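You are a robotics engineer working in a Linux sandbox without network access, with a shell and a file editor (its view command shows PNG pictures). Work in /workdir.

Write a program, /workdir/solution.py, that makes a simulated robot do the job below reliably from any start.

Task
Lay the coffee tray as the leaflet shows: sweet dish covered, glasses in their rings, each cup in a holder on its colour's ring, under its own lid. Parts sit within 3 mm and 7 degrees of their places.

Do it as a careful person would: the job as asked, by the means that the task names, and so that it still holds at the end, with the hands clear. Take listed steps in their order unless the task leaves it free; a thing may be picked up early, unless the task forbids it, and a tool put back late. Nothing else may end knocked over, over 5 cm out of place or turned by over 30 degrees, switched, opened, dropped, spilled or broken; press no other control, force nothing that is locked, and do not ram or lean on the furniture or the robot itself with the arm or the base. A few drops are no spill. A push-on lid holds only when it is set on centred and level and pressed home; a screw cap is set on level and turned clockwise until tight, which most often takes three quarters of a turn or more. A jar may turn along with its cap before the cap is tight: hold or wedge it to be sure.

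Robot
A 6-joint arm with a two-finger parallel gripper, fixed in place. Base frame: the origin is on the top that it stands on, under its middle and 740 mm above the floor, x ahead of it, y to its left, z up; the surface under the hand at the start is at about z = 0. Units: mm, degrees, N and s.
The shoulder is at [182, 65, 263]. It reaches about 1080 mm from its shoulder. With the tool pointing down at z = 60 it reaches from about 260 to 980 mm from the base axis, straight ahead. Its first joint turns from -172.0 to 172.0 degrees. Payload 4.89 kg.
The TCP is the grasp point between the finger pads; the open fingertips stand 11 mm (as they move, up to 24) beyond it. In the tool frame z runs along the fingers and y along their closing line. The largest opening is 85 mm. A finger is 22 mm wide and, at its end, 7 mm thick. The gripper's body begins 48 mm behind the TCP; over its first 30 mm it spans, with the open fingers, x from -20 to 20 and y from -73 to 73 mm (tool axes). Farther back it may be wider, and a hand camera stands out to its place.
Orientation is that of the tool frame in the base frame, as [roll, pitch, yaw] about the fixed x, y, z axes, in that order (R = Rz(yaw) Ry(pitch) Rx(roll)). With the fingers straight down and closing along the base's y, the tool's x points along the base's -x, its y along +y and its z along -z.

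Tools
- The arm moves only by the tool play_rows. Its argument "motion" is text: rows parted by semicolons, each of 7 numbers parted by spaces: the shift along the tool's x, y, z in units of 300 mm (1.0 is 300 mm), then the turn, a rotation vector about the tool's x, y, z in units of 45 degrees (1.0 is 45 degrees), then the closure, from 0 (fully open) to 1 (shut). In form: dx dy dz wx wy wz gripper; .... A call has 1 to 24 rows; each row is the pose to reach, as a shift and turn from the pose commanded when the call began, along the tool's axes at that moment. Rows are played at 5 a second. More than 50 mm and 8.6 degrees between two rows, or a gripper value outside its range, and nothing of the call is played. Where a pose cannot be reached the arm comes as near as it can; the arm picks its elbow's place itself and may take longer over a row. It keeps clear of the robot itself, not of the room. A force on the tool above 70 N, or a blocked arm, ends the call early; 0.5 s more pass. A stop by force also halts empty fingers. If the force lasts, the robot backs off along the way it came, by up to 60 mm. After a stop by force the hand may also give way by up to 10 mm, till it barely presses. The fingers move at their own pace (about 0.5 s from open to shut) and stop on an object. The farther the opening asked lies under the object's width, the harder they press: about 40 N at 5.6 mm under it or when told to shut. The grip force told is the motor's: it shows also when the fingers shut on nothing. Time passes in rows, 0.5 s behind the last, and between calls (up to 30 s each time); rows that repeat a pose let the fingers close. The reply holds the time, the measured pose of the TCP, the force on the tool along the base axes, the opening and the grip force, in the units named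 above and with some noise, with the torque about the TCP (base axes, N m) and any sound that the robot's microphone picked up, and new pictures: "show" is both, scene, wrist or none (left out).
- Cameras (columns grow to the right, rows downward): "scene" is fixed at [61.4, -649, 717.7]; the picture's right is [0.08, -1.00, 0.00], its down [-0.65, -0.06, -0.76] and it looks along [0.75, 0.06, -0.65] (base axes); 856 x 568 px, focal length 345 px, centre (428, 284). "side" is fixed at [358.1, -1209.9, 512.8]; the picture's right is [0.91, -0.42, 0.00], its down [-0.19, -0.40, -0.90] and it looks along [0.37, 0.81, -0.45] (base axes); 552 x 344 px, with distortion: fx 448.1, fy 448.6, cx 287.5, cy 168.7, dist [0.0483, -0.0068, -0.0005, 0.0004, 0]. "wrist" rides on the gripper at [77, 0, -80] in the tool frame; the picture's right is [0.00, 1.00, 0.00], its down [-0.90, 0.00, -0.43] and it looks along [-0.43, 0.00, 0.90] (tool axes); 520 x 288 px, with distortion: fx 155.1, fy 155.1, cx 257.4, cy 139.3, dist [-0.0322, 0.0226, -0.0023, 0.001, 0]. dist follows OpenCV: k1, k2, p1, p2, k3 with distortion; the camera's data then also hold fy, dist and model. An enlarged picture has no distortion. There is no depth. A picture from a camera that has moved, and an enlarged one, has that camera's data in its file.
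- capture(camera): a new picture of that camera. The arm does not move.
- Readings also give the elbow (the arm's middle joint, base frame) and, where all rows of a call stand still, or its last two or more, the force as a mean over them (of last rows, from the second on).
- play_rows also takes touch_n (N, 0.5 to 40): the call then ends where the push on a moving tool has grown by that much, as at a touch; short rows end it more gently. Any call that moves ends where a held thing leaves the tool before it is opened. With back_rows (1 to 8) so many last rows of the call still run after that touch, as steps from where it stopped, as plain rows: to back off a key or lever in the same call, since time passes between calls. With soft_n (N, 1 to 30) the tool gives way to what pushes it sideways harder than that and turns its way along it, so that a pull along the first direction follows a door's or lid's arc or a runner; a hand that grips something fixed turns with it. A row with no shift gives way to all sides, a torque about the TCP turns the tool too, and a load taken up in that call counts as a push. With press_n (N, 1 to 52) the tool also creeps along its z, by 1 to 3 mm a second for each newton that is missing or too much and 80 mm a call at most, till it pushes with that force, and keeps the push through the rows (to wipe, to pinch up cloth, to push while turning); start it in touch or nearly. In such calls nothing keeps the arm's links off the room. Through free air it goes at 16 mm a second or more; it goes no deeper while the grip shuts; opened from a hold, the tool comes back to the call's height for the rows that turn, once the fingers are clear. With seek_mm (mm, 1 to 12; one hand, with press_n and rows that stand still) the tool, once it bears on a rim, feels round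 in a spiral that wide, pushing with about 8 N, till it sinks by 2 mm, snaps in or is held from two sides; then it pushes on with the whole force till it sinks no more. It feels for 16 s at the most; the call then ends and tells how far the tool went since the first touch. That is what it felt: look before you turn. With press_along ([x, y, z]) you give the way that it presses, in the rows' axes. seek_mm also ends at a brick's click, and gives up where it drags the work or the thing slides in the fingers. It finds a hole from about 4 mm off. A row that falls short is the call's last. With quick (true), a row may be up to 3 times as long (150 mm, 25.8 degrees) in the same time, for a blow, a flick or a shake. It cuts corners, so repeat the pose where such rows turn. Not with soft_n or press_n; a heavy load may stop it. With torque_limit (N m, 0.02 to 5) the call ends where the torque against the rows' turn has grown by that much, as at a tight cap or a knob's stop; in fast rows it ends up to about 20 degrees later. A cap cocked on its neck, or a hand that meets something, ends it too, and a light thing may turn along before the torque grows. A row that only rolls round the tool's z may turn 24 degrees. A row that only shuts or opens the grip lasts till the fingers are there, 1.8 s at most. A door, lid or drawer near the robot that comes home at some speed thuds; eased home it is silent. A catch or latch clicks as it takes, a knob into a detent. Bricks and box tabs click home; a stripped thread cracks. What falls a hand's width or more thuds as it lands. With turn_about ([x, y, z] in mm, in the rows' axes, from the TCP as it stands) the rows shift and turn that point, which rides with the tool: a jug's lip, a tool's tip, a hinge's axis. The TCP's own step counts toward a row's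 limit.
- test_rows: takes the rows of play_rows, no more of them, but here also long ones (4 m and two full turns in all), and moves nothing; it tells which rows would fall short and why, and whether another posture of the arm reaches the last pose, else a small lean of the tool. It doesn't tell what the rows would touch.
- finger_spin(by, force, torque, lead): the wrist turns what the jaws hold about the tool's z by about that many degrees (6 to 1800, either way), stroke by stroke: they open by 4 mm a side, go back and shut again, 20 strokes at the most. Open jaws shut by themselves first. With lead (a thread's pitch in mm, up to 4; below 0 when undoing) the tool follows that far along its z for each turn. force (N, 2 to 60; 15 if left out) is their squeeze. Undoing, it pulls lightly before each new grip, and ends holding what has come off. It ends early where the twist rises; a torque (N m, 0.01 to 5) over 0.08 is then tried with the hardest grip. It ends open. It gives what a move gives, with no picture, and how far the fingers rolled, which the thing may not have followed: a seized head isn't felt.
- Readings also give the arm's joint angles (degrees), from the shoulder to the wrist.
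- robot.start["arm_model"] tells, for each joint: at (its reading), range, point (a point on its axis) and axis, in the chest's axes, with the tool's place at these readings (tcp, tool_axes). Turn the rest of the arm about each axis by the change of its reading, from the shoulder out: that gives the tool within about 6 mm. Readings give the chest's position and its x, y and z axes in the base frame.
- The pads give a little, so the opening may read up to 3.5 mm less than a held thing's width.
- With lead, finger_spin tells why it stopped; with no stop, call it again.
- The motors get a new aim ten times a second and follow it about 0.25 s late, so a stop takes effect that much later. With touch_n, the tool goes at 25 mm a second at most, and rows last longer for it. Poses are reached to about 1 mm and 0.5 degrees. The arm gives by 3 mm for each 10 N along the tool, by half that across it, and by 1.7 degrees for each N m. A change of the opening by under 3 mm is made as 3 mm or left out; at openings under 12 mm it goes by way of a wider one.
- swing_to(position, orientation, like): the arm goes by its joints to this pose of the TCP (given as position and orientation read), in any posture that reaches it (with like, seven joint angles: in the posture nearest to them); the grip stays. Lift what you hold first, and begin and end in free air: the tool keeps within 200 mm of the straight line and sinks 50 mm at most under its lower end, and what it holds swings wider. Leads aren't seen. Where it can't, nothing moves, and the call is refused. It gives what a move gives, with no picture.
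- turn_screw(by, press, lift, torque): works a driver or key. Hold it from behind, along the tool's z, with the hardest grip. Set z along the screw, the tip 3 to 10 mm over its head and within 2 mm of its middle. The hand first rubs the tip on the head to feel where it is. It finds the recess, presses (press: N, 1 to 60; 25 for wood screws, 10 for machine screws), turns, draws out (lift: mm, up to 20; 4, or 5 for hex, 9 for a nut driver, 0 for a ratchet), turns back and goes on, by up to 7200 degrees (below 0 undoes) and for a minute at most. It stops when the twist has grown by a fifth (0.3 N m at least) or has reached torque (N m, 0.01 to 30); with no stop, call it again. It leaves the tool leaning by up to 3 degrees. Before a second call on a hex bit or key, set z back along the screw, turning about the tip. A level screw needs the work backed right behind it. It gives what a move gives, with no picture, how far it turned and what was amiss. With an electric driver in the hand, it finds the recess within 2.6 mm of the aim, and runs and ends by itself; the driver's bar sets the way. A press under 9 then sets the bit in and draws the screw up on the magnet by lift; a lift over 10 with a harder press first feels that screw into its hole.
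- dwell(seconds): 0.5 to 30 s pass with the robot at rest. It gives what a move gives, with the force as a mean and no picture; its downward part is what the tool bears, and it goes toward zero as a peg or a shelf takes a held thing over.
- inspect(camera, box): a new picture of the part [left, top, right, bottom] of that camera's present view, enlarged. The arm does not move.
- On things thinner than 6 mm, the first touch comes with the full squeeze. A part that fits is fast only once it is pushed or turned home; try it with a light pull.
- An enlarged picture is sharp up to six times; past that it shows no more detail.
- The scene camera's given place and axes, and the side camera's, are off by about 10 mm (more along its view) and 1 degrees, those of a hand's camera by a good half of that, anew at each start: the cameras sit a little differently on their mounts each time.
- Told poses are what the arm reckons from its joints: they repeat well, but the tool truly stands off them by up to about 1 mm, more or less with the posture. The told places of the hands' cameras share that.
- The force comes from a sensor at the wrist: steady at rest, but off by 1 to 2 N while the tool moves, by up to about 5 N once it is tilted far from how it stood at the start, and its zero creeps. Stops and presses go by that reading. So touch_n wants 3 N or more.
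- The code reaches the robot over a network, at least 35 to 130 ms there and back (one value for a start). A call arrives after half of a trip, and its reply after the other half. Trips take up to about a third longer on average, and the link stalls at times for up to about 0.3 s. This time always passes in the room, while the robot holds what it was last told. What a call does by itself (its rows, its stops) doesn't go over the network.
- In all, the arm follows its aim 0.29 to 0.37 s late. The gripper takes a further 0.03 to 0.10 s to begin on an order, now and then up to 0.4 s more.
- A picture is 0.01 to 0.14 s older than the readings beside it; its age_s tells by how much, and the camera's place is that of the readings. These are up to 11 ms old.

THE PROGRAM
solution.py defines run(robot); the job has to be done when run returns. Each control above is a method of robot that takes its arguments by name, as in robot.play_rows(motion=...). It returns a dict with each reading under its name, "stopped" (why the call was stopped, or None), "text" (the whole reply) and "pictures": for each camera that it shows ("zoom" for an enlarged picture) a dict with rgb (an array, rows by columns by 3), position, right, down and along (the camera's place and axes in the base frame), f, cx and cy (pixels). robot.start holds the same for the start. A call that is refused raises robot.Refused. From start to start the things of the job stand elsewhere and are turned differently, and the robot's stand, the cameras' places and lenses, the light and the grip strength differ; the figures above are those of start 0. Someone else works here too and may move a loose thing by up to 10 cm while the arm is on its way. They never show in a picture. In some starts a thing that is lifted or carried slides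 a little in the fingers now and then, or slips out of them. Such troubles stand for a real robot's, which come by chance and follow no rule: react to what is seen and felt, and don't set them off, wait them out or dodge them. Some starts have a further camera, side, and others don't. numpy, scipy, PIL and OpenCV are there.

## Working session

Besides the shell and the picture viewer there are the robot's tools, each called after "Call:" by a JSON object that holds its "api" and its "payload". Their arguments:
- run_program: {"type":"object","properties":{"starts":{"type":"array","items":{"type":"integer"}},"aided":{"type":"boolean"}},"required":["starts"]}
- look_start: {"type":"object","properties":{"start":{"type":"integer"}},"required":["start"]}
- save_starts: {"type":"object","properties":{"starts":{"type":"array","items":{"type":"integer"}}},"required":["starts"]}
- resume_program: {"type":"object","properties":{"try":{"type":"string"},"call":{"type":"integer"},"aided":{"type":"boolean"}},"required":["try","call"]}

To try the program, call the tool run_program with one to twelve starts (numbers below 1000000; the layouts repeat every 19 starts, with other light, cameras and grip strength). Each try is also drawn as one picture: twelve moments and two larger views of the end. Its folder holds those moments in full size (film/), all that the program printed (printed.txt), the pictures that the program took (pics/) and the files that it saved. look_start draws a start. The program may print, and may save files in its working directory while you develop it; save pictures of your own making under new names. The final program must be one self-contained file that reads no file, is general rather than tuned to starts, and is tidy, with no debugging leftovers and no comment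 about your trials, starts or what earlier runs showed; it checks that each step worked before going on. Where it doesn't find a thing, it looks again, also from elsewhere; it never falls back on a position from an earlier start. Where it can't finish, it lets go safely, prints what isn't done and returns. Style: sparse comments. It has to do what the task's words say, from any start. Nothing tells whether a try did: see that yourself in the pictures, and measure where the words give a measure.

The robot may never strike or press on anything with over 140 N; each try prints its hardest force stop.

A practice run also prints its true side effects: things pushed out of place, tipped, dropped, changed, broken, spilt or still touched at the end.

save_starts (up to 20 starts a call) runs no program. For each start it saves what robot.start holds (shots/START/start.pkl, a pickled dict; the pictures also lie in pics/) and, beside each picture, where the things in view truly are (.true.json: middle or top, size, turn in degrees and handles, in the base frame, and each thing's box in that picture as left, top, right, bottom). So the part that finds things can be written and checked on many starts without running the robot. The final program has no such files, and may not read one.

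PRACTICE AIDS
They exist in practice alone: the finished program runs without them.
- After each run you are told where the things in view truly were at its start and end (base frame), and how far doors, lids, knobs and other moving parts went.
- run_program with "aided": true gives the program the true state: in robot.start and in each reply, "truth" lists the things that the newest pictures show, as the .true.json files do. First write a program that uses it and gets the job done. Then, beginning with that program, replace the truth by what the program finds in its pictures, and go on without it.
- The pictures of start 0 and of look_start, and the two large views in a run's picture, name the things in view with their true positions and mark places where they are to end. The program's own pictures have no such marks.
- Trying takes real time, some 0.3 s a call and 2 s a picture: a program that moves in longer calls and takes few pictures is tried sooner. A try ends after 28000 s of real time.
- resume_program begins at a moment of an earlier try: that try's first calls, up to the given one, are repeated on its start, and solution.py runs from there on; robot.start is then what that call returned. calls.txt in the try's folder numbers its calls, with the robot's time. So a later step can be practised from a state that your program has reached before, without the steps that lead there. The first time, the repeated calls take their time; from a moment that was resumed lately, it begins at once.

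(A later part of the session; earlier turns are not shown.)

View /tmp/m3.png

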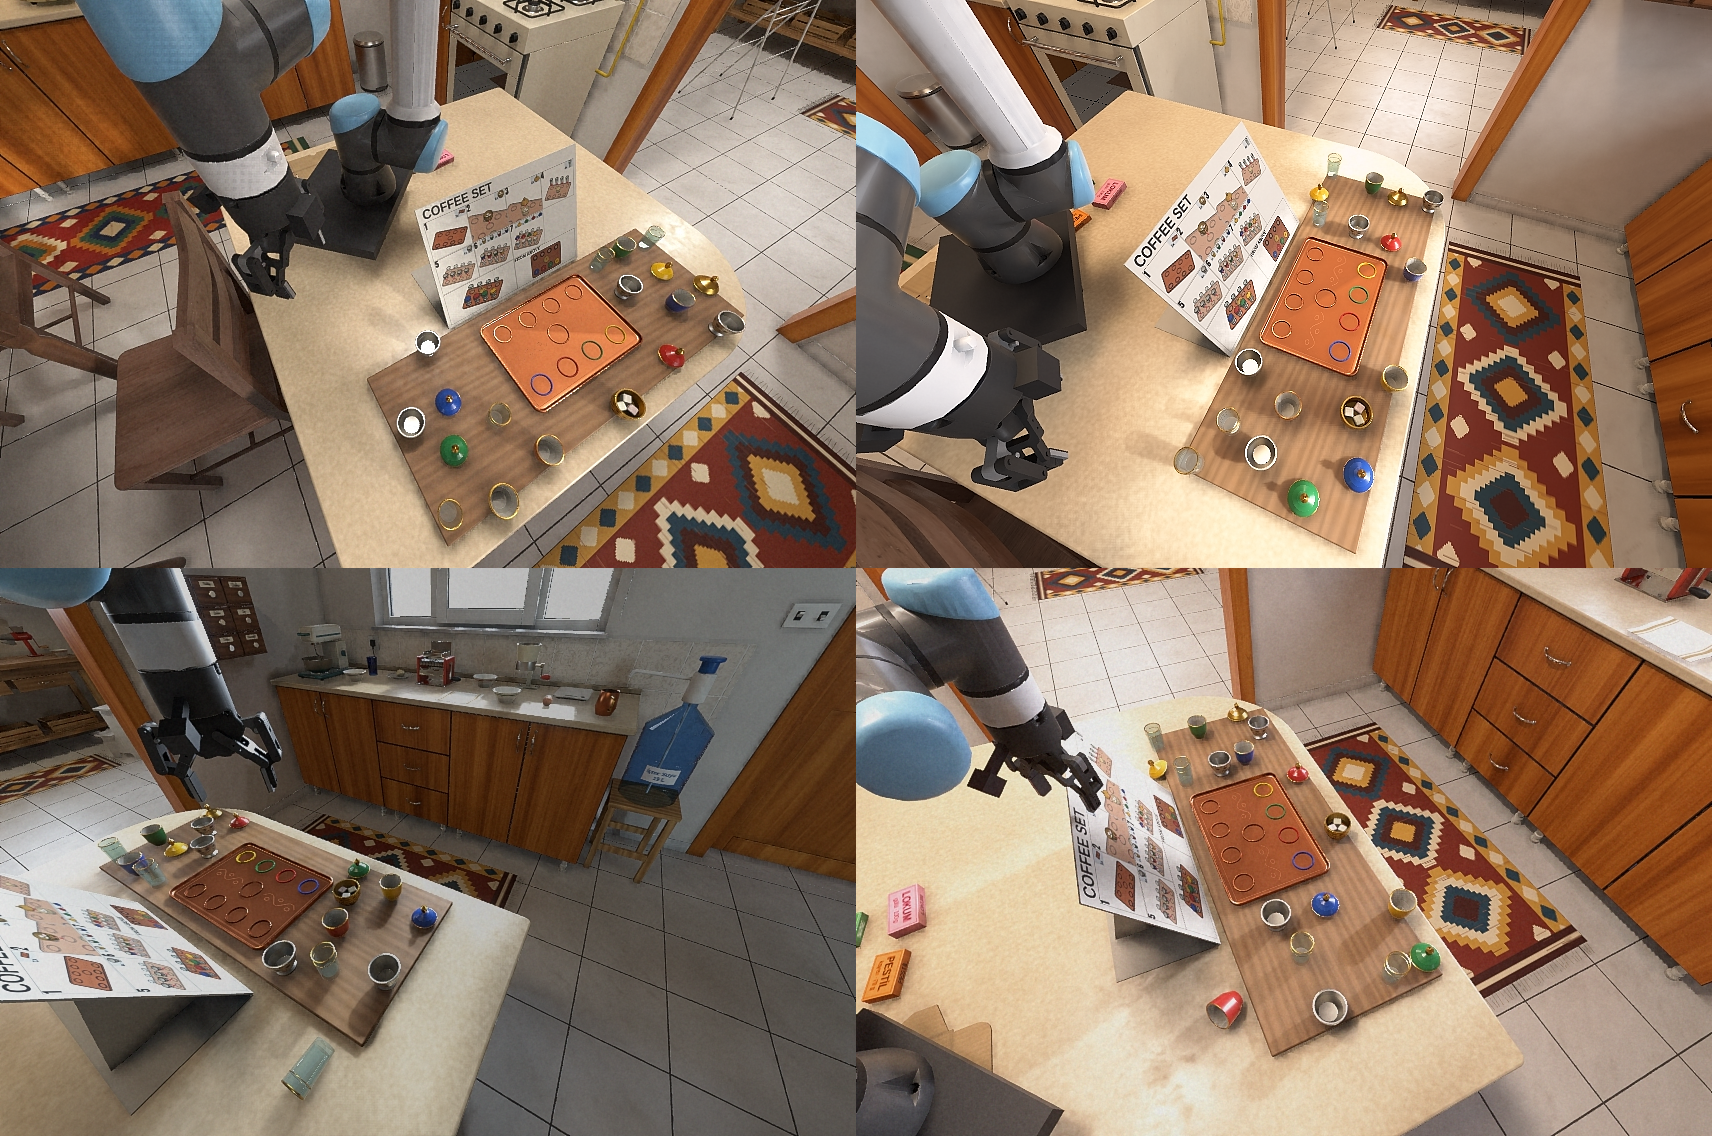

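View /tmp/m4.png

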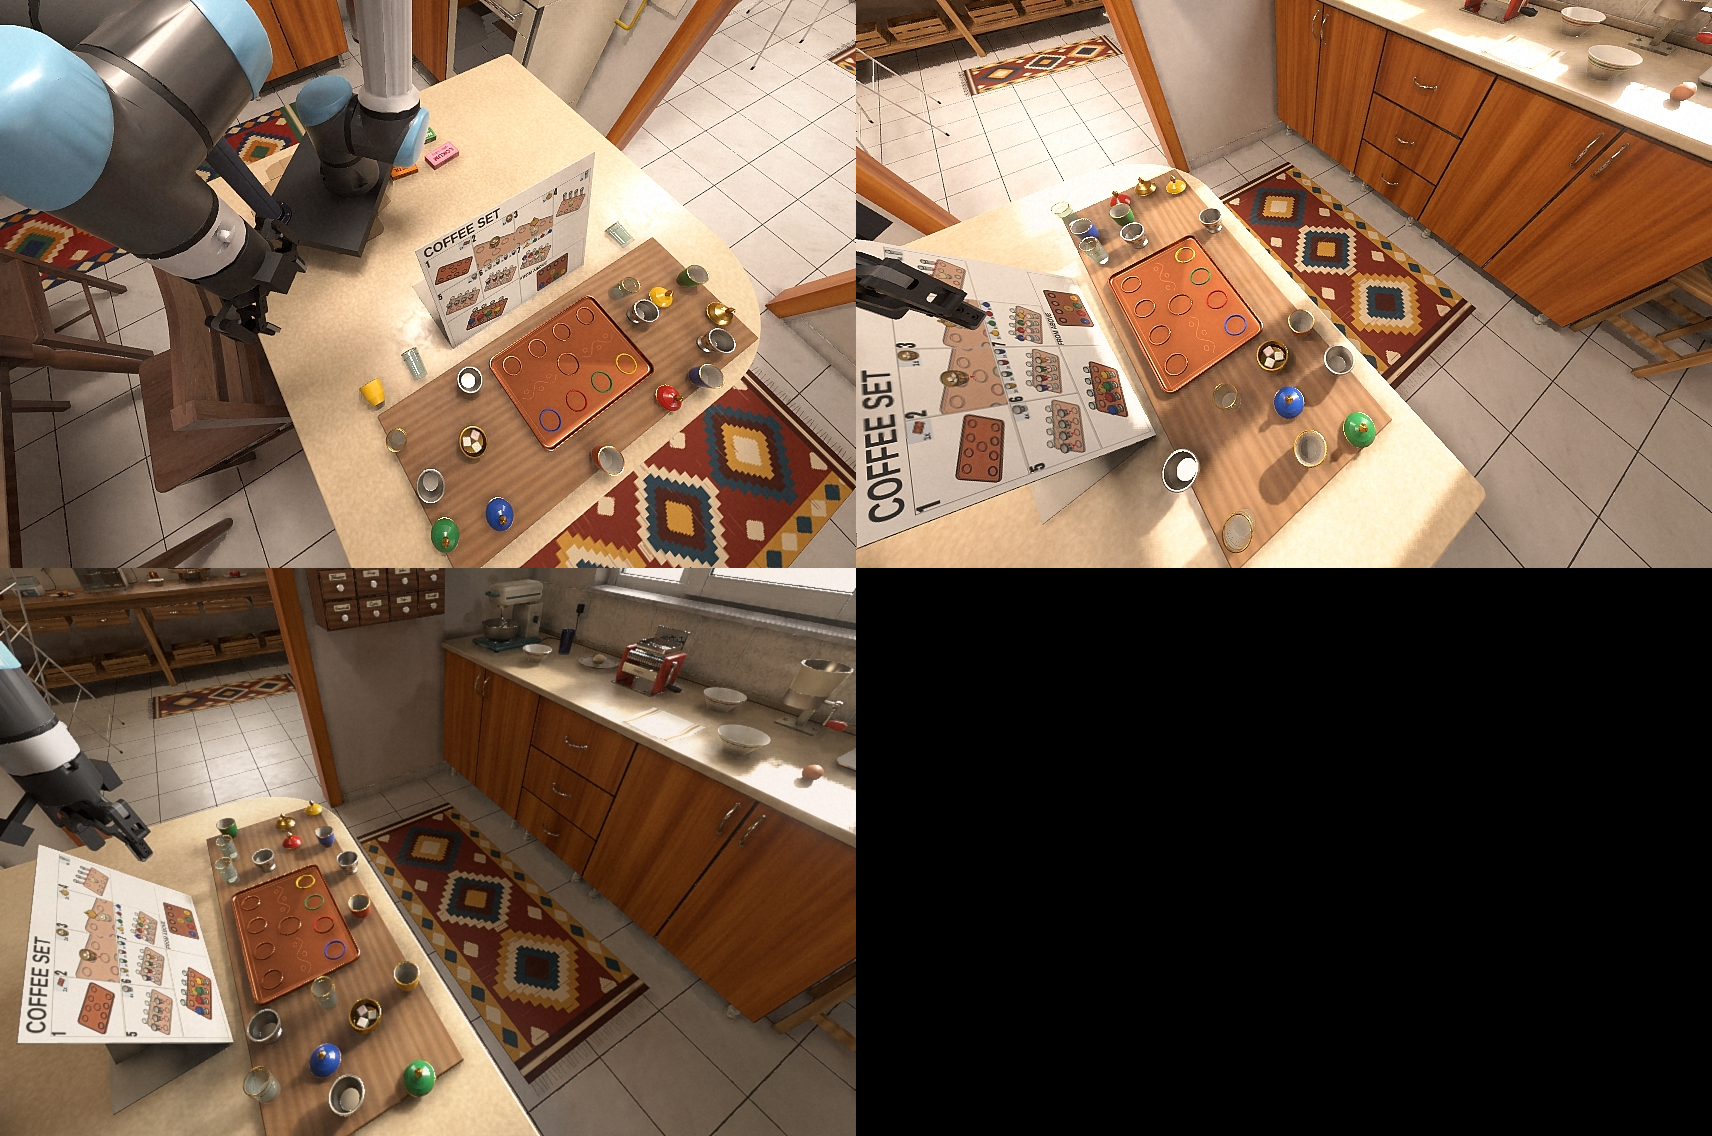

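```bash
cd /workdir; cat > /tmp/a.py <<'E'
import pickle,json,cv2,numpy as np
for s in range(19):
    th={}
    for c in ['scene','wrist','side']:
        for t in json.load(open(f'shots/{s}/pics/000_{c}.true.json'))['things']:
            th[(t['name'],tuple(t['centre']))]=t
    tr=[t for t in th.values() if 'tray' in t['name']][0]
    a=np.radians(tr['yaw']);R=np.array([[np.cos(a),np.sin(a)],[-np.sin(a),np.cos(a)]])
    print(s,tr['centre'],tr['yaw'])
    for t in th.values():
        if t['tilt'] or abs(t['foot_top_z'][0]-12)>0.6:
            print('    ',{k:v for k,v in t.items() if k!='box'}, (R@(np.array(t['centre'][:2])-tr['centre'][:2])).round())
E
python3 /tmp/a.py
```

```text
0 [689.0, -350.0, 19.0] 45.0
1 [548.0, -279.0, 19.0] 45.0
     {'name': 'cup holder', 'centre': [226.0, -340.0, 23.0], 'size': [55.0, 55.0, 45.0], 'yaw': 101.0, 'tilt': 77, 'foot_top_z': [-13.0, 59.0]} [-271.  185.]
     {'name': 'small water glass', 'centre': [186.0, -367.0, 18.0], 'size': [41.0, 39.0, 66.0], 'yaw': 32.0, 'tilt': 88, 'foot_top_z': [-8.0, 45.0]} [-318.  194.]
2 [689.0, -350.0, 19.0] 45.0
3 [725.0, -315.0, 19.0] 45.0
4 [654.0, -244.0, 19.0] 45.0
     {'name': 'blue porcelain cup', 'centre': [735.0, 110.0, 23.0], 'size': [51.0, 51.0, 48.0], 'yaw': -131.0, 'tilt': 83, 'foot_top_z': [-12.0, 58.0]} [308. 193.]
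     {'name': 'small water glass', 'centre': [315.0, -315.0, 18.0], 'size': [41.0, 39.0, 66.0], 'yaw': -144.0, 'tilt': 88, 'foot_top_z': [-8.0, 45.0]} [-290.  190.]
5 [654.0, -315.0, 19.0] 45.0
6 [689.0, -279.0, 19.0] 45.0
7 [654.0, -315.0, 19.0] 45.0
     {'name': 'yellow cup lid', 'centre': [779.0, 31.0, 28.0], 'size': [54.0, 54.0, 43.0], 'yaw': -56.0, 'tilt': 27, 'foot_top_z': [-6.0, 61.0]} [333. 156.]
8 [725.0, -315.0, 19.0] 45.0
9 [635.0, -310.0, 19.0] 90.0
10 [583.0, -315.0, 19.0] 45.0
11 [654.0, -315.0, 19.0] 45.0
     {'name': 'blue porcelain cup', 'centre': [724.0, 25.0, 23.0], 'size': [51.0, 51.0, 48.0], 'yaw': -169.0, 'tilt': 83, 'foot_top_z': [-8.0, 53.0]} [290. 191.]
     {'name': 'green cup lid', 'centre': [316.0, -430.0, 28.0], 'size': [54.0, 54.0, 43.0], 'yaw': -127.0, 'tilt': 25, 'foot_top_z': [-5.0, 60.0]} [-320.  158.]
12 [619.0, -279.0, 19.0] 45.0
13 [654.0, -315.0, 19.0] 45.0
14 [654.0, -244.0, 19.0] 45.0
     {'name': 'small water glass', 'centre': [244.0, -375.0, 18.0], 'size': [41.0, 39.0, 66.0], 'yaw': -141.0, 'tilt': 88, 'foot_top_z': [-8.0, 45.0]} [-383.  197.]
15 [725.0, -244.0, 19.0] 45.0
     {'name': 'red porcelain cup', 'centre': [363.0, -352.0, 23.0], 'size': [51.0, 51.0, 48.0], 'yaw': 74.0, 'tilt': 66, 'foot_top_z': [-11.0, 56.0]} [-332.  180.]
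     {'name': 'yellow cup lid', 'centre': [819.0, 73.0, 28.0], 'size': [54.0, 54.0, 43.0], 'yaw': 9.0, 'tilt': 25, 'foot_top_z': [-8.0, 63.0]} [291. 158.]
16 [689.0, -350.0, 19.0] 45.0
     {'name': 'small water glass', 'centre': [341.0, -429.0, 18.0], 'size': [41.0, 39.0, 66.0], 'yaw': 42.0, 'tilt': 88, 'foot_top_z': [-10.0, 47.0]} [-302.  190.]
     {'name': 'yellow porcelain cup', 'centre': [268.0, -510.0, 23.0], 'size': [51.0, 51.0, 48.0], 'yaw': -156.0, 'tilt': 83, 'foot_top_z': [-12.0, 57.0]} [-411.  185.]
17 [654.0, -244.0, 19.0] 45.0
18 [619.0, -209.0, 19.0] 45.0
```

View /workdir/runs/002_start3/pics/000_scene.png

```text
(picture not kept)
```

```bash
mkdir -p /workdir/dev; cd /workdir; cat > solution.py <<'E'
import numpy as np, pickle, os, time
from scipy.spatial.transform import Rotation as Rot

def pose(r):
    return np.array(r['position'],float), Rot.from_euler('xyz', r['orientation'], degrees=True).as_matrix()

def down(yaw, tilt=0):
    # tool -x points along heading yaw
    R=np.diag([-1.,1,-1])
    return Rot.from_euler('z',yaw,degrees=True).as_matrix()@Rot.from_euler('y',-tilt,degrees=True).as_matrix()@R

class A:
    def __init__(s,robot):
        s.r=robot; s.last=robot.start; s.g=0
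    def go(s,p,R,**k):
        p0,R0=pose(s.last)
        d=R0.T@(np.array(p)-p0); w=Rot.from_matrix(R0.T@R).as_rotvec(degrees=True)
        n=int(max(1,np.ceil(max(np.linalg.norm(d)/45,np.linalg.norm(w)/8))))
        if n>24:
            s.go(p0+R0@d/2,R0@Rot.from_rotvec(w/2,degrees=True).as_matrix()); return s.go(p,R,**k)
        rows=';'.join(' '.join('%.5f'%v for v in [*(d*i/n/300),*(w*i/n/45),s.g]) for i in range(1,n+1))
        s.last=s.r.play_rows(motion=rows,**k)
        print('go',np.round(p,1),s.last['text'].replace('\n',' | '))
        return s.last

def run(robot):
    print(os.getcwd(), os.listdir('.'))
    a=A(robot)
    out=[]
    t=time.time()
    r=robot.inspect(camera='scene',box=[400,130,600,340]); print(r['text'], r['pictures']['zoom']['rgb'].shape,time.time()-t); out.append(r)
    print({k:v for k,v in r['pictures']['zoom'].items() if k!='rgb'})
    print(r.get('truth'))
    c=np.array([619,-279.]); u=np.array([.7071,.7071]); v=np.array([-.7071,.7071])
    a.go([160,-432,400],down(0))
    a.go([*(c-300*u),400],down(-45))
    r=a.go([*(c-300*u),200],down(-45),show='both'); out.append(r)
    print([t['name'] for t in r['truth']] if isinstance(r['truth'],list) else r['truth'])
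    r=robot.inspect(camera='wrist',box=[130,0,390,200]); out.append(r); print(r['pictures']['zoom']['rgb'].shape)
    print({k:v for k,v in r['pictures']['zoom'].items() if k!='rgb'})
    print(r['truth'])
    r=robot.inspect(camera='wrist',box=[0,0,520,288]); out.append(r); print(r['pictures']['zoom']['rgb'].shape)
    print({k:v for k,v in r['pictures']['zoom'].items() if k!='rgb'})
    r=a.go([*(c-300*u),130],down(-45),show='wrist'); out.append(r)
    r=robot.inspect(camera='wrist',box=[160,40,360,240]); out.append(r); print(r['pictures']['zoom']['rgb'].shape)
    a.go([*(c-300*u),300],down(-45))
    r=a.go([*(c-50*v),300],down(-45),show='wrist'); out.append(r)
    r=a.go([*(c-50*v),150],down(-45),show='wrist'); out.append(r)
    r=robot.inspect(camera='wrist',box=[110,0,410,230]); out.append(r); print(r['pictures']['zoom']['rgb'].shape)
    a.go([*(c-50*v),300],down(-45))
    r=a.go([*(c-100*v),300],down(-45,-20),show='wrist'); out.append(r)
    r=robot.inspect(camera='wrist',box=[160,0,360,120]); out.append(r)
    r=a.go([*(c+300*u),300],down(-45),show='wrist'); out.append(r)
    r=a.go([*(c+300*u),150],down(-45),show='wrist'); out.append(r)
    r=robot.inspect(camera='wrist',box=[130,0,390,240]); out.append(r)
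    print(r['truth'])
    pickle.dump(out,open('out.pkl','wb'))
E
```

```text
(no output)
```

Call:
{"api": "run_program", "payload": {"starts": [12], "aided": true}}

```text
start 12: the program ran to its end; ended at 19 s after 18 calls; force stops 0; side effects: none; picture: runs/003_start12/film.png
truly, at the start (base frame, mm): coffee tray middle [619.0, -279.0, 19.0], turned 45.0 degrees; cup holder middle [329.0, -387.0, 35.0], turned 21.0 degrees; blue porcelain cup middle [883.0, -132.0, 36.0], turned -63.0 degrees; blue cup lid middle [399.0, -489.0, 34.0], turned 45.0 degrees; small water glass middle [496.0, -498.0, 45.0], turned 176.0 degrees; cup holder middle [979.0, -169.0, 35.0], turned -144.0 degrees; red porcelain cup middle [595.0, -532.0, 36.0], turned -166.0 degrees; red cup lid middle [861.0, -269.0, 34.0], turned -42.0 degrees; small water glass middle [438.0, -669.0, 45.0], turned 154.0 degrees; cup holder middle [338.0, -550.0, 35.0], turned 45.0 degrees; green porcelain cup middle [765.0, 7.0, 36.0], turned 53.0 degrees; green cup lid middle [429.0, -573.0, 34.0], turned -163.0 degrees; small water glass middle [704.0, -57.0, 45.0], turned 45.0 degrees; cup holder middle [768.0, -120.0, 35.0], turned 45.0 degrees; yellow porcelain cup middle [523.0, -629.0, 36.0], turned -75.0 degrees; yellow cup lid middle [872.0, -29.0, 34.0], turned -44.0 degrees
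truly, at the end (base frame, mm): coffee tray middle [619.0, -279.0, 19.0], turned 45.0 degrees; cup holder middle [329.0, -387.0, 35.0], turned 21.0 degrees; blue porcelain cup middle [883.0, -132.0, 36.0], turned -63.0 degrees; blue cup lid middle [399.0, -489.0, 34.0], turned 45.0 degrees; small water glass middle [496.0, -498.0, 45.0], turned 176.0 degrees; cup holder middle [979.0, -169.0, 35.0], turned -144.0 degrees; red porcelain cup middle [595.0, -532.0, 36.0], turned -166.0 degrees; red cup lid middle [861.0, -269.0, 34.0], turned -42.0 degrees; small water glass middle [438.0, -669.0, 45.0], turned 154.0 degrees; cup holder middle [338.0, -550.0, 35.0], turned 45.0 degrees; green porcelain cup middle [765.0, 7.0, 36.0], turned 53.0 degrees; green cup lid middle [429.0, -573.0, 34.0], turned -163.0 degrees; small water glass middle [704.0, -57.0, 45.0], turned 45.0 degrees; cup holder middle [768.0, -120.0, 35.0], turned 45.0 degrees; yellow porcelain cup middle [523.0, -629.0, 36.0], turned -75.0 degrees; yellow cup lid middle [872.0, -29.0, 34.0], turned -44.0 degrees
 46.1, 0.0, 68.7, 115.0, 89.9, 29.8] | elbow: [358.0, -71.7, 557.9] | joints allow a turn about the tool's z of: [140.0, -200.0] | chest position: [0.1, -0.1, 263.0] | chest axes: [[1.0, 0.0, 0.0], [0.0, 1.0, 0.0], [0.0, 0.0, 1.0]]
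[{'name': 'coffee tray', 'centre': [619.0, -279.0, 19.0], 'size': [320.0, 220.0, 13.0], 'yaw': 45.0, 'tilt': 0, 'foot_top_z': [12.0, 25.0]}, {'name': 'cup holder', 'centre': [329.0, -387.0, 35.0], 'size': [55.0, 55.0, 45.0], 'yaw': 21.0, 'tilt': 0, 'foot_top_z': [12.0, 57.0]}, {'name': 'blue porcelain cup', 'centre': [883.0, -132.0, 36.0], 'size': [51.0, 51.0, 48.0], 'yaw': -63.0, 'tilt': 0, 'foot_top_z': [12.0, 60.0]}, {'name': 'blue cup lid', 'centre': [399.0, -489.0, 34.0], 'size': [54.0, 54.0, 43.0], 'yaw': 45.0, 'tilt': 0, 'foot_top_z': [12.0, 55.0]}, {'name': 'small water glass', 'centre': [496.0, -498.0, 45.0], 'size': [41.0, 39.0, 66.0], 'yaw': 176.0, 'tilt': 0, 'foot_top_z': [12.0, 78.0]}, {'name': 'cup holder', 'centre': [979.0, -169.0, 35.0], 'size': [55.0, 55.0, 45.0], 'yaw': -144.0, 'tilt': 0, 'foot_top_z': [12.0, 57.0]}, {'name': 'red porcelain cup', 'centre': [595.0, -532.0, 36.0], 'size': [51.0, 51.0, 48.0], 'yaw': -166.0, 'tilt': 0, 'foot_top_z': [12.0, 60.0]}, {'name': 'red cup lid', 'centre': [861.0, -269.0, 34.0], 'size': [54.0, 54.0, 43.0], 'yaw': -42.0, 'tilt': 0, 'foot_top_z': [12.0, 55.0]}, {'name': 'small water glass', 'centre': [438.0, -669.0, 45.0], 'size': [41.0, 39.0, 66.0], 'yaw': 154.0, 'tilt': 0, 'foot_top_z': [12.0, 78.0]}, {'name': 'cup holder', 'centre': [338.0, -550.0, 35.0], 'size': [55.0, 55.0, 45.0], 'yaw': 45.0, 'tilt': 0, 'foot_top_z': [12.0, 57.0]}, {'name': 'green porcelain cup', 'centre': [765.0, 7.0, 36.0], 'size': [51.0, 51.0, 48.0], 'yaw': 53.0, 'tilt': 0, 'foot_top_z': [12.0, 60.0]}, {'name': 'green cup lid', 'centre': [429.0, -573.0, 34.0], 'size': [54.0, 54.0, 43.0], 'yaw': -163.0, 'tilt': 0, 'foot_top_z': [12.0, 55.0]}, {'name': 'small water glass', 'centre': [704.0, -57.0, 45.0], 'size': [41.0, 39.0, 66.0], 'yaw': 45.0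, 'tilt': 0, 'foot_top_z': [12.0, 78.0]}, {'name': 'cup holder', 'centre': [768.0, -120.0, 35.0], 'size': [55.0, 55.0, 45.0], 'yaw': 45.0, 'tilt': 0, 'foot_top_z': [12.0, 57.0]}, {'name': 'yellow porcelain cup', 'centre': [523.0, -629.0, 36.0], 'size': [51.0, 51.0, 48.0], 'yaw': -75.0, 'tilt': 0, 'foot_top_z': [12.0, 60.0]}, {'name': 'yellow cup lid', 'centre': [872.0, -29.0, 34.0], 'size': [54.0, 54.0, 43.0], 'yaw': -44.0, 'tilt': 0, 'foot_top_z': [12.0, 55.0]}]
```

```bash
cd /workdir; ls -la runs/003_start12 runs/003_start12/*/; cut -c1-700 runs/003_start12/printed.txt; cat runs/003_start12/calls.txt | cut -c1-200
```

```text
runs/003_start12:
total 10048
drwxr-xr-x 4 agent agent    4096 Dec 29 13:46 .
drwxr-xr-x 4 agent agent    4096 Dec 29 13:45 ..
-rw-r--r-- 1 agent agent     328 Jan  1  1970 calls.txt
drwxr-xr-x 2 agent agent    4096 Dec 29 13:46 film
-rw-r--r-- 1 agent agent 1433342 Jan  1  1970 film.png
-rw-r--r-- 1 agent agent 8814517 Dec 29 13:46 out.pkl
drwxr-xr-x 2 agent agent    4096 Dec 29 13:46 pics
-rw-r--r-- 1 agent agent   13098 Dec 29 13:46 printed.txt
-rw-r--r-- 1 agent agent    3009 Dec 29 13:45 solution.py

runs/003_start12/film/:
total 4316
drwxr-xr-x 2 agent agent   4096 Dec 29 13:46 .
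drwxr-xr-x 4 agent agent   4096 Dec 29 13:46 ..
-rw-r--r-- 1 agent agent 379755 Jan  1  1970 00_0s.png
-rw-r--r-- 1 agent agent 379755 Jan  1  1970 01_0s.png
-rw-r--r-- 1 agent agent 378275 Jan  1  1970 02_5s.png
-rw-r--r-- 1 agent agent 378275 Jan  1  1970 03_5s.png
-rw-r--r-- 1 agent agent 378275 Jan  1  1970 04_5s.png
-rw-r--r-- 1 agent agent 348455 Jan  1  1970 05_10s.png
-rw-r--r-- 1 agent agent 348455 Jan  1  1970 06_10s.png
-rw-r--r-- 1 agent agent 343812 Jan  1  1970 07_16s.png
-rw-r--r-- 1 agent agent 343812 Jan  1  1970 08_16s.png
-rw-r--r-- 1 agent agent 343812 Jan  1  1970 09_16s.png
-rw-r--r-- 1 agent agent 384492 Jan  1  1970 10_19s.png
-rw-r--r-- 1 agent agent 384492 Jan  1  1970 11_19s.png

runs/003_start12/pics/:
total 6064
drwxr-xr-x 2 agent agent   4096 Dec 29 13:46 .
drwxr-xr-x 4 agent agent   4096 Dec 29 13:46 ..
-rw-r--r-- 1 agent agent    193 Jan  1  1970 000_scene.json
-rw-r--r-- 1 agent agent 900388 Jan  1  1970 000_scene.png
-rw-r--r-- 1 agent agent    276 Jan  1  1970 000_side.json
-rw-r--r-- 1 agent agent 304644 Jan  1  1970 000_side.png
-rw-r--r-- 1 agent agent    269 Jan  1  1970 000_wrist.json
-rw-r--r-- 1 agent agent 223622 Jan  1  1970 000_wrist.png
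-rw-r--r-- 1 agent agent    193 Jan  1  1970 001_zoom.json
-rw-r--r-- 1 agent agent 854999 Jan  1  1970 001_zoom.png
-rw-r--r-- 1 agent agent    193 Jan  1  1970 004_scene.json
-rw-r--r-- 1 agent agent 896946 Jan  1  1970 004_scene.png
-rw-r--r-- 1 agent agent    275 Jan  1  1970 004_wrist.json
-rw-r--r-- 1 agent agent 222477 Jan  1  1970 004_wrist.png
-rw-r--r-- 1 agent agent    197 Jan  1  1970 005_zoom.json
-rw-r--r-- 1 agent agent 220480 Jan  1  1970 005_zoom.png
-rw-r--r-- 1 agent agent    197 Jan  1  1970 006_zoom.json
-rw-r--r-- 1 agent agent 228878 Jan  1  1970 006_zoom.png
-rw-r--r-- 1 agent agent    276 Jan  1  1970 007_wrist.json
-rw-r--r-- 1 agent agent 220553 Jan  1  1970 007_wrist.png
-rw-r--r-- 1 agent agent    196 Jan  1  1970 008_zoom.json
-rw-r--r-- 1 agent agent 220249 Jan  1  1970 008_zoom.png
-rw-r--r-- 1 agent agent    275 Jan  1  1970 010_wrist.json
-rw-r--r-- 1 agent agent 230613 Jan  1  1970 010_wrist.png
-rw-r--r-- 1 agent agent    276 Jan  1  1970 012_wrist.json
-rw-r--r-- 1 agent agent 228654 Jan  1  1970 012_wrist.png
-rw-r--r-- 1 agent agent    198 Jan  1  1970 013_zoom.json
-rw-r--r-- 1 agent agent 228377 Jan  1  1970 013_zoom.png
-rw-r--r-- 1 agent agent    275 Jan  1  1970 015_wrist.json
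-rw-r--r-- 1 agent agent 229366 Jan  1  1970 015_wrist.png
-rw-r--r-- 1 agent agent    196 Jan  1  1970 017_zoom.json
-rw-r--r-- 1 agent agent 223310 Jan  1  1970 017_zoom.png
-rw-r--r-- 1 agent agent    272 Jan  1  1970 018_wrist.json
-rw-r--r-- 1 agent agent 223304 Jan  1  1970 018_wrist.png
-rw-r--r-- 1 agent agent    272 Jan  1  1970 019_wrist.json
-rw-r--r-- 1 agent agent 221579 Jan  1  1970 019_wrist.png
-rw-r--r-- 1 agent agent    194 Jan  1  1970 020_zoom.json
-rw-r--r-- 1 agent agent 224361 Jan  1  1970 020_zoom.png
/workdir/runs/003_start12 ['.link', 'solution.py', 'printed.txt', 'pics']
2.70 times; it has an f, cx and cy of its own (568, 856, 3) 0.8349442481994629
{'position': array([ 398. , -642. ,  715.4]), 'right': array([0.9704, 0.2415, 0.    ]), 'down': array([ 0.202 , -0.8117, -0.548 ]), 'along': array([-0.1323,  0.5317, -0.8365]), 'f': 850.9, 'cx': 233.3, 'cy': 416.5, 'age_s': 0.106}
[{'name': 'coffee tray', 'centre': [619.0, -279.0, 19.0], 'size': [320.0, 220.0, 13.0], 'yaw': 45.0, 'tilt': 0, 'foot_top_z': [12.0, 25.0]}, {'name': 'cup holder', 'centre': [329.0, -387.0, 35.0], 'size': [55.0, 55.0, 45.0], 'yaw': 21.0, 'tilt': 0, 'foot_top_z': [12.0, 57.0]}, {'name': 'blue porcelain cup', 'centre': [883.0, -132.0, 36.0], 'size': [51.0, 51.0, 48.0], 'yaw': -63.0, 'tilt': 0, 'foot_top_z': [12.0, 60.0]}, {'name': 'blue cup lid', 'centre': [399.0, -489.0, 34.0], 'size': [54.0, 54.0, 43.0], 'yaw': 45.0, 'tilt': 0, 'foot_top_z': [12.0, 55.0]}, {'name': 'small water glass', 'centre': [496.0, -498.0, 45.0], 'size': [41.0, 39.0, 66.0], 'yaw': 176.0, 'tilt': 0, 'foot_top_z': [12.0, 
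go [ 160 -432  400] time: 1.1 | position: [160.3, -431.3, 400.0] | orientation: [180.0, 0.0, -180.0] | wrist_force: [0.3, -0.2, 0.2] | ft_torque: [0.03, 0.05, 0.0] | grip_width: 85.3 | grip_force: 0.0 | joint angles: [-94.5, -9.2, 0.0, 105.1, 95.9, 90.0, -94.5] | elbow: [72.1, 67.0, 683.0] | joints allow a turn about the tool's z of: [270.0, -80.0] | chest position: [0.1, -0.1, 263.0] | chest axes: [[1.0, 0.0, 0.0], [0.0, 1.0, 0.0], [0.0, 0.0, 1.0]]
go [ 406.9 -491.1  400. ] time: 3.1 | position: [407.2, -491.6, 399.6] | orientation: [180.0, 0.2, 134.9] | wrist_force: [0.1, 0.2, 0.4] | ft_torque: [-0.05, 0.02, 0.01] | grip_width: 85.3 | grip_force: 0.1 | joint angles: [-67.7, 13.0, 0.0, 82.3, 95.4, 89.9, -22.6] | elbow: [103.1, -85.0, 676.9] | joints allow a turn about the tool's z of: [190.0, -150.0] | chest position: [0.1, -0.1, 263.0] | chest axes: [[1.0, 0.0001, 0.0], [-0.0001, 1.0, 0.0], [0.0, 0.0, 1.0]]
go [ 406.9 -491.1  200. ] time: 4.8 | position: [405.5, -490.8, 200.1] | orientation: [179.9, -0.2, 134.9] | wrist_force: [0.2, 0.1, 0.7] | ft_torque: [-0.02, 0.03, 0.01] | grip_width: 85.3 | grip_force: 0.1 | joint angles: [-67.8, 21.8, 0.0, 101.4, 123.1, 90.0, -22.6] | elbow: [126.0, -144.0, 658.1] | joints allow a turn about the tool's z of: [190.0, -150.0] | chest position: [0.1, -0.1, 263.0] | chest axes: [[1.0, 0.0, 0.0], [0.0, 1.0, 0.0], [0.0, 0.0, 1.0]]
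['coffee tray', 'cup holder', 'blue porcelain cup', 'blue cup lid', 'small water glass', 'cup holder', 'red porcelain cup', 'red cup lid', 'small water glass', 'cup holder', 'green porcelain cup', 'green cup lid', 'small water glass', 'cup holder', 'yellow porcelain cup', 'yellow cup lid']
(289, 520, 3)
{'position': array([ 352.1, -438.6,  275.3]), 'right': array([0.7085, 0.7057, 0.0017]), 'down': array([ 0.6373, -0.6408,  0.4281]), 'along': array([ 0.3032, -0.3022, -0.9037]), 'f': 221.8, 'cx': 256.7, 'cy': 200.2, 'age_s': 0.028}
[{'name': 'coffee tray', 'centre': [619.0, -279.0, 19.0], 'size': [320.0, 220.0, 13.0], 'yaw': 45.0, 'tilt': 0, 'foot_top_z': [12.0, 25.0]}, {'name': 'cup holder', 'centre': [329.0, -387.0, 35.0], 'size': [55.0, 55.0, 45.0], 'yaw': 21.0, 'tilt': 0, 'foot_top_z': [12.0, 57.0]}, {'name': 'blue porcelain cup', 'centre': [883.0, -132.0, 36.0], 'size': [51.0, 51.0, 48.0], 'yaw': -63.0, 'tilt': 0, 'foot_top_z': [12.0, 60.0]}, {'name': 'blue cup lid', 'centre': [399.0, -489.0, 34.0], 'size': [54.0, 54.0, 43.0], 'yaw': 45.0, 'tilt': 0, 'foot_top_z': [12.0, 55.0]}, {'name': 'small water glass', 'centre': [496.0, -498.0, 45.0], 'size': [41.0, 39.0, 66.0], 'yaw': 176.0, 'tilt': 0, 'foot_top_z': [12.0, 
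(289, 520, 3)
{'position': array([ 352.1, -438.6,  275.3]), 'right': array([0.7085, 0.7057, 0.0016]), 'down': array([ 0.6373, -0.6407,  0.4282]), 'along': array([ 0.3032, -0.3024, -0.9037]), 'f': 153.8, 'cx': 258.9, 'cy': 138.8, 'age_s': 0.031}
go [ 406.9 -491.1  130. ] time: 6.0 | position: [406.5, -490.9, 129.8] | orientation: [-179.9, 0.0, 135.3] | wrist_force: [0.3, 0.3, 0.9] | ft_torque: [-0.05, 0.04, 0.01] | grip_width: 85.3 | grip_force: 0.1 | joint angles: [-67.6, 27.9, 0.0, 105.1, 133.0, 90.1, -23.0] | elbow: [142.0, -181.1, 638.9] | joints allow a turn about the tool's z of: [190.0, -150.0] | chest position: [0.1, -0.1, 263.0] | chest axes: [[1.0, 0.0, 0.0], [0.0, 1.0, 0.0], [0.0, 0.0, 1.0]]
(289, 520, 3)
go [ 406.9 -491.1  300. ] time: 7.6 | position: [406.8, -491.5, 301.2] | orientation: [-179.8, 0.1, 134.9] | wrist_force: [0.4, 0.3, 0.6] | ft_torque: [-0.05, 0.06, 0.0] | grip_width: 85.3 | grip_force: 0.2 | joint angles: [-67.6, 15.8, 0.0, 93.4, 109.4, 90.1, -22.5] | elbow: [111.0, -104.1, 671.8] | joints allow a turn about the tool's z of: [190.0, -150.0] | chest position: [0.1, -0.1, 263.0] | chest axes: [[1.0, 0.0, 0.0], [0.0, 1.0, 0.0], [0.0, 0.0, 1.0]]
go [ 654.4 -314.4  300. ] time: 10.5 | position: [654.5, -315.7, 300.8] | orientation: [179.8, -0.2, 134.8] | wrist_force: [0.3, 0.3, 0.4] | ft_torque: [-0.05, 0.04, -0.01] | grip_width: 85.3 | grip_force: 0.0 | joint angles: [-39.5, 25.4, 0.0, 79.9, 105.1, 89.8, 5.6] | elbow: [205.0, -110.9, 646.9] | joints allow a turn about the tool's z of: [170.0, -180.0] | chest position: [0.1, -0.1, 263.0] | chest axes: [[1.0, 0.0, 0.0], [0.0, 1.0, 0.0], [0.0, 0.0, 1.0]]
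go [ 654.4 -314.4  150. ] time: 12.8 | position: [655.4, -313.6, 150.1] | orientation: [-179.9, 0.0, 135.3] | wrist_force: [0.0, 0.4, 0.4] | ft_torque: [-0.06, 0.0, 0.01] | grip_width: 85.3 | grip_force: 0.0 | joint angles: [-39.2, 34.0, 0.0, 90.8, 124.8, 90.1, 5.5] | elbow: [247.9, -145.1, 616.1] | joints allow a turn about the tool's z of: [170.0, -180.0] | chest position: [0.1, -0.1, 263.0] | chest axes: [[1.0, 0.0, 0.0], [0.0, 1.0, 0.0], [0.0, 0.0, 1.0]]
(289, 520, 3)
go [ 654.4 -314.4  300. ] time: 14.3 | position: [653.5, -313.9, 299.7] | orientation: [-179.9, 0.2, 134.8] | wrist_force: [0.0, 0.0, 0.6] | ft_torque: [0.0, 0.01, 0.0] | grip_width: 85.3 | grip_force: 0.0 | joint angles: [-39.3, 25.0, 0.0, 80.8, 106.0, 90.1, 5.8] | elbow: [203.0, -109.0, 647.8] | joints allow a turn about the tool's z of: [170.0, -180.0] | chest position: [0.1, -0.1, 263.0] | chest axes: [[1.0, 0.0, 0.0], [0.0, 1.0, 0.0], [0.0, 0.0, 1.0]]
go [ 689.7 -349.7  300. ] time: 15.6 | position: [690.1, -349.8, 299.6] | orientation: [179.8, -19.9, 134.9] | wrist_force: [0.1, -0.1, 1.0] | ft_torque: [-0.03, -0.01, 0.01] | grip_width: 85.3 | grip_force: 0.0 | joint angles: [-40.4, 45.4, 0.0, 44.6, 70.2, 88.2, 4.4] | elbow: [294.9, -191.0, 561.0] | joints allow a turn about the tool's z of: [170.0, -180.0] | chest position: [0.1, -0.1, 263.0] | chest axes: [[1.0, 0.0, 0.0], [0.0, 1.0, 0.0], [0.0, 0.0, 1.0]]
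go [831.1 -66.9 300. ] time: 17.9 | position: [830.1, -65.7, 300.0] | orientation: [-179.6, -0.2, 135.2] | wrist_force: [-0.4, 0.3, 0.2] | ft_torque: [-0.04, -0.06, 0.0] | grip_width: 85.3 | grip_force: 0.1 | joint angles: [-14.8, 40.0, 0.0, 56.7, 96.3, 90.3, 30.0] | elbow: [325.9, -63.1, 588.0] | joints allow a turn about the tool's z of: [140.0, -200.0] | chest position: [0.1, -0.1, 263.0] | chest axes: [[1.0, 0.0002, 0.0], [-0.0002, 1.0, 0.0], [0.0, 0.0, 1.0]]
go [831.1 -66.9 150. ] time: 19.4 | position: [831.2, -67.0, 151.1] | orientation: [179.8, 0.0, 135.2] | wrist_force: [0.1, 0.2, 1.0] | ft_torque: [-0.04, 0.02, 0.01] | grip_width: 85.3 | grip_force: 0.0 | joint angles: [-15.0, 46.1, 0.0, 68.7, 115.0, 89.9, 29.8] | elbow: [358.0, -71.7, 557.9] | joints allow a turn about the tool's z of: [140.0, -200.0] | chest position: [0.1, -0.1, 263.0] | chest axes: [[1.0, 0.0, 0.0], [0.0, 1.0, 0.0], [0.0, 0.0, 1.0]]
[{'name': 'coffee tray', 'centre': [619.0, -279.0, 19.0], 'size': [320.0, 220.0, 13.0], 'yaw': 45.0, 'tilt': 0, 'foot_top_z': [12.0, 25.0]}, {'name': 'cup holder', 'centre': [329.0, -387.0, 35.0], 'size': [55.0, 55.0, 45.0], 'yaw': 21.0, 'tilt': 0, 'foot_top_z': [12.0, 57.0]}, {'name': 'blue porcelain cup', 'centre': [883.0, -132.0, 36.0], 'size': [51.0, 51.0, 48.0], 'yaw': -63.0, 'tilt': 0, 'foot_top_z': [12.0, 60.0]}, {'name': 'blue cup lid', 'centre': [399.0, -489.0, 34.0], 'size': [54.0, 54.0, 43.0], 'yaw': 45.0, 'tilt': 0, 'foot_top_z': [12.0, 55.0]}, {'name': 'small water glass', 'centre': [496.0, -498.0, 45.0], 'size': [41.0, 39.0, 66.0], 'yaw': 176.0, 'tilt': 0, 'foot_top_z': [12.0, 
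1 0.1 s inspect
2 1.1 s play_rows
3 3.1 s play_rows
4 4.8 s play_rows
5 4.9 s inspect
6 5.0 s inspect
7 6.0 s play_rows
8 6.1 s inspect
9 7.6 s play_rows
10 10.5 s play_rows
11 12.8 s play_rows
12 12.8 s inspect
13 14.3 s play_rows
14 15.6 s play_rows
15 15.6 s inspect
16 17.9 s play_rows
17 19.4 s play_rows
18 19.4 s inspect
```

View /workdir/runs/003_start12/film.png

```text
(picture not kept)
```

View /workdir/runs/003_start12/pics/001_zoom.png

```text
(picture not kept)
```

```bash
cd /workdir; cat > dev/mont.py <<'E'
import sys,cv2,numpy as np
def mont(ims,cols=3,scale=1):
    ims=[cv2.resize(i,None,fx=scale,fy=scale,interpolation=cv2.INTER_CUBIC) if scale!=1 else i for i in ims]
    h=max(i.shape[0] for i in ims);w=max(i.shape[1] for i in ims)
    rows=-(-len(ims)//cols)
    o=np.zeros((rows*h,cols*w,3),np.uint8)
    for k,i in enumerate(ims):
        if i.ndim==2: i=cv2.cvtColor(i,cv2.COLOR_GRAY2BGR)
        o[k//cols*h:k//cols*h+i.shape[0],k%cols*w:k%cols*w+i.shape[1]]=i
    return o
if __name__=='__main__':
    cv2.imwrite(sys.argv[1],mont([cv2.imread(f) for f in sys.argv[4:]],int(sys.argv[2]),float(sys.argv[3])))
E
cd runs/003_start12/pics; python3 /workdir/dev/mont.py /tmp/m.png 3 1 004_wrist.png 005_zoom.png 006_zoom.png 007_wrist.png 008_zoom.png 010_wrist.png 012_wrist.png 013_zoom.png 015_wrist.png 017_zoom.png 019_wrist.png 020_zoom.png
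```

```text
(no output)
```

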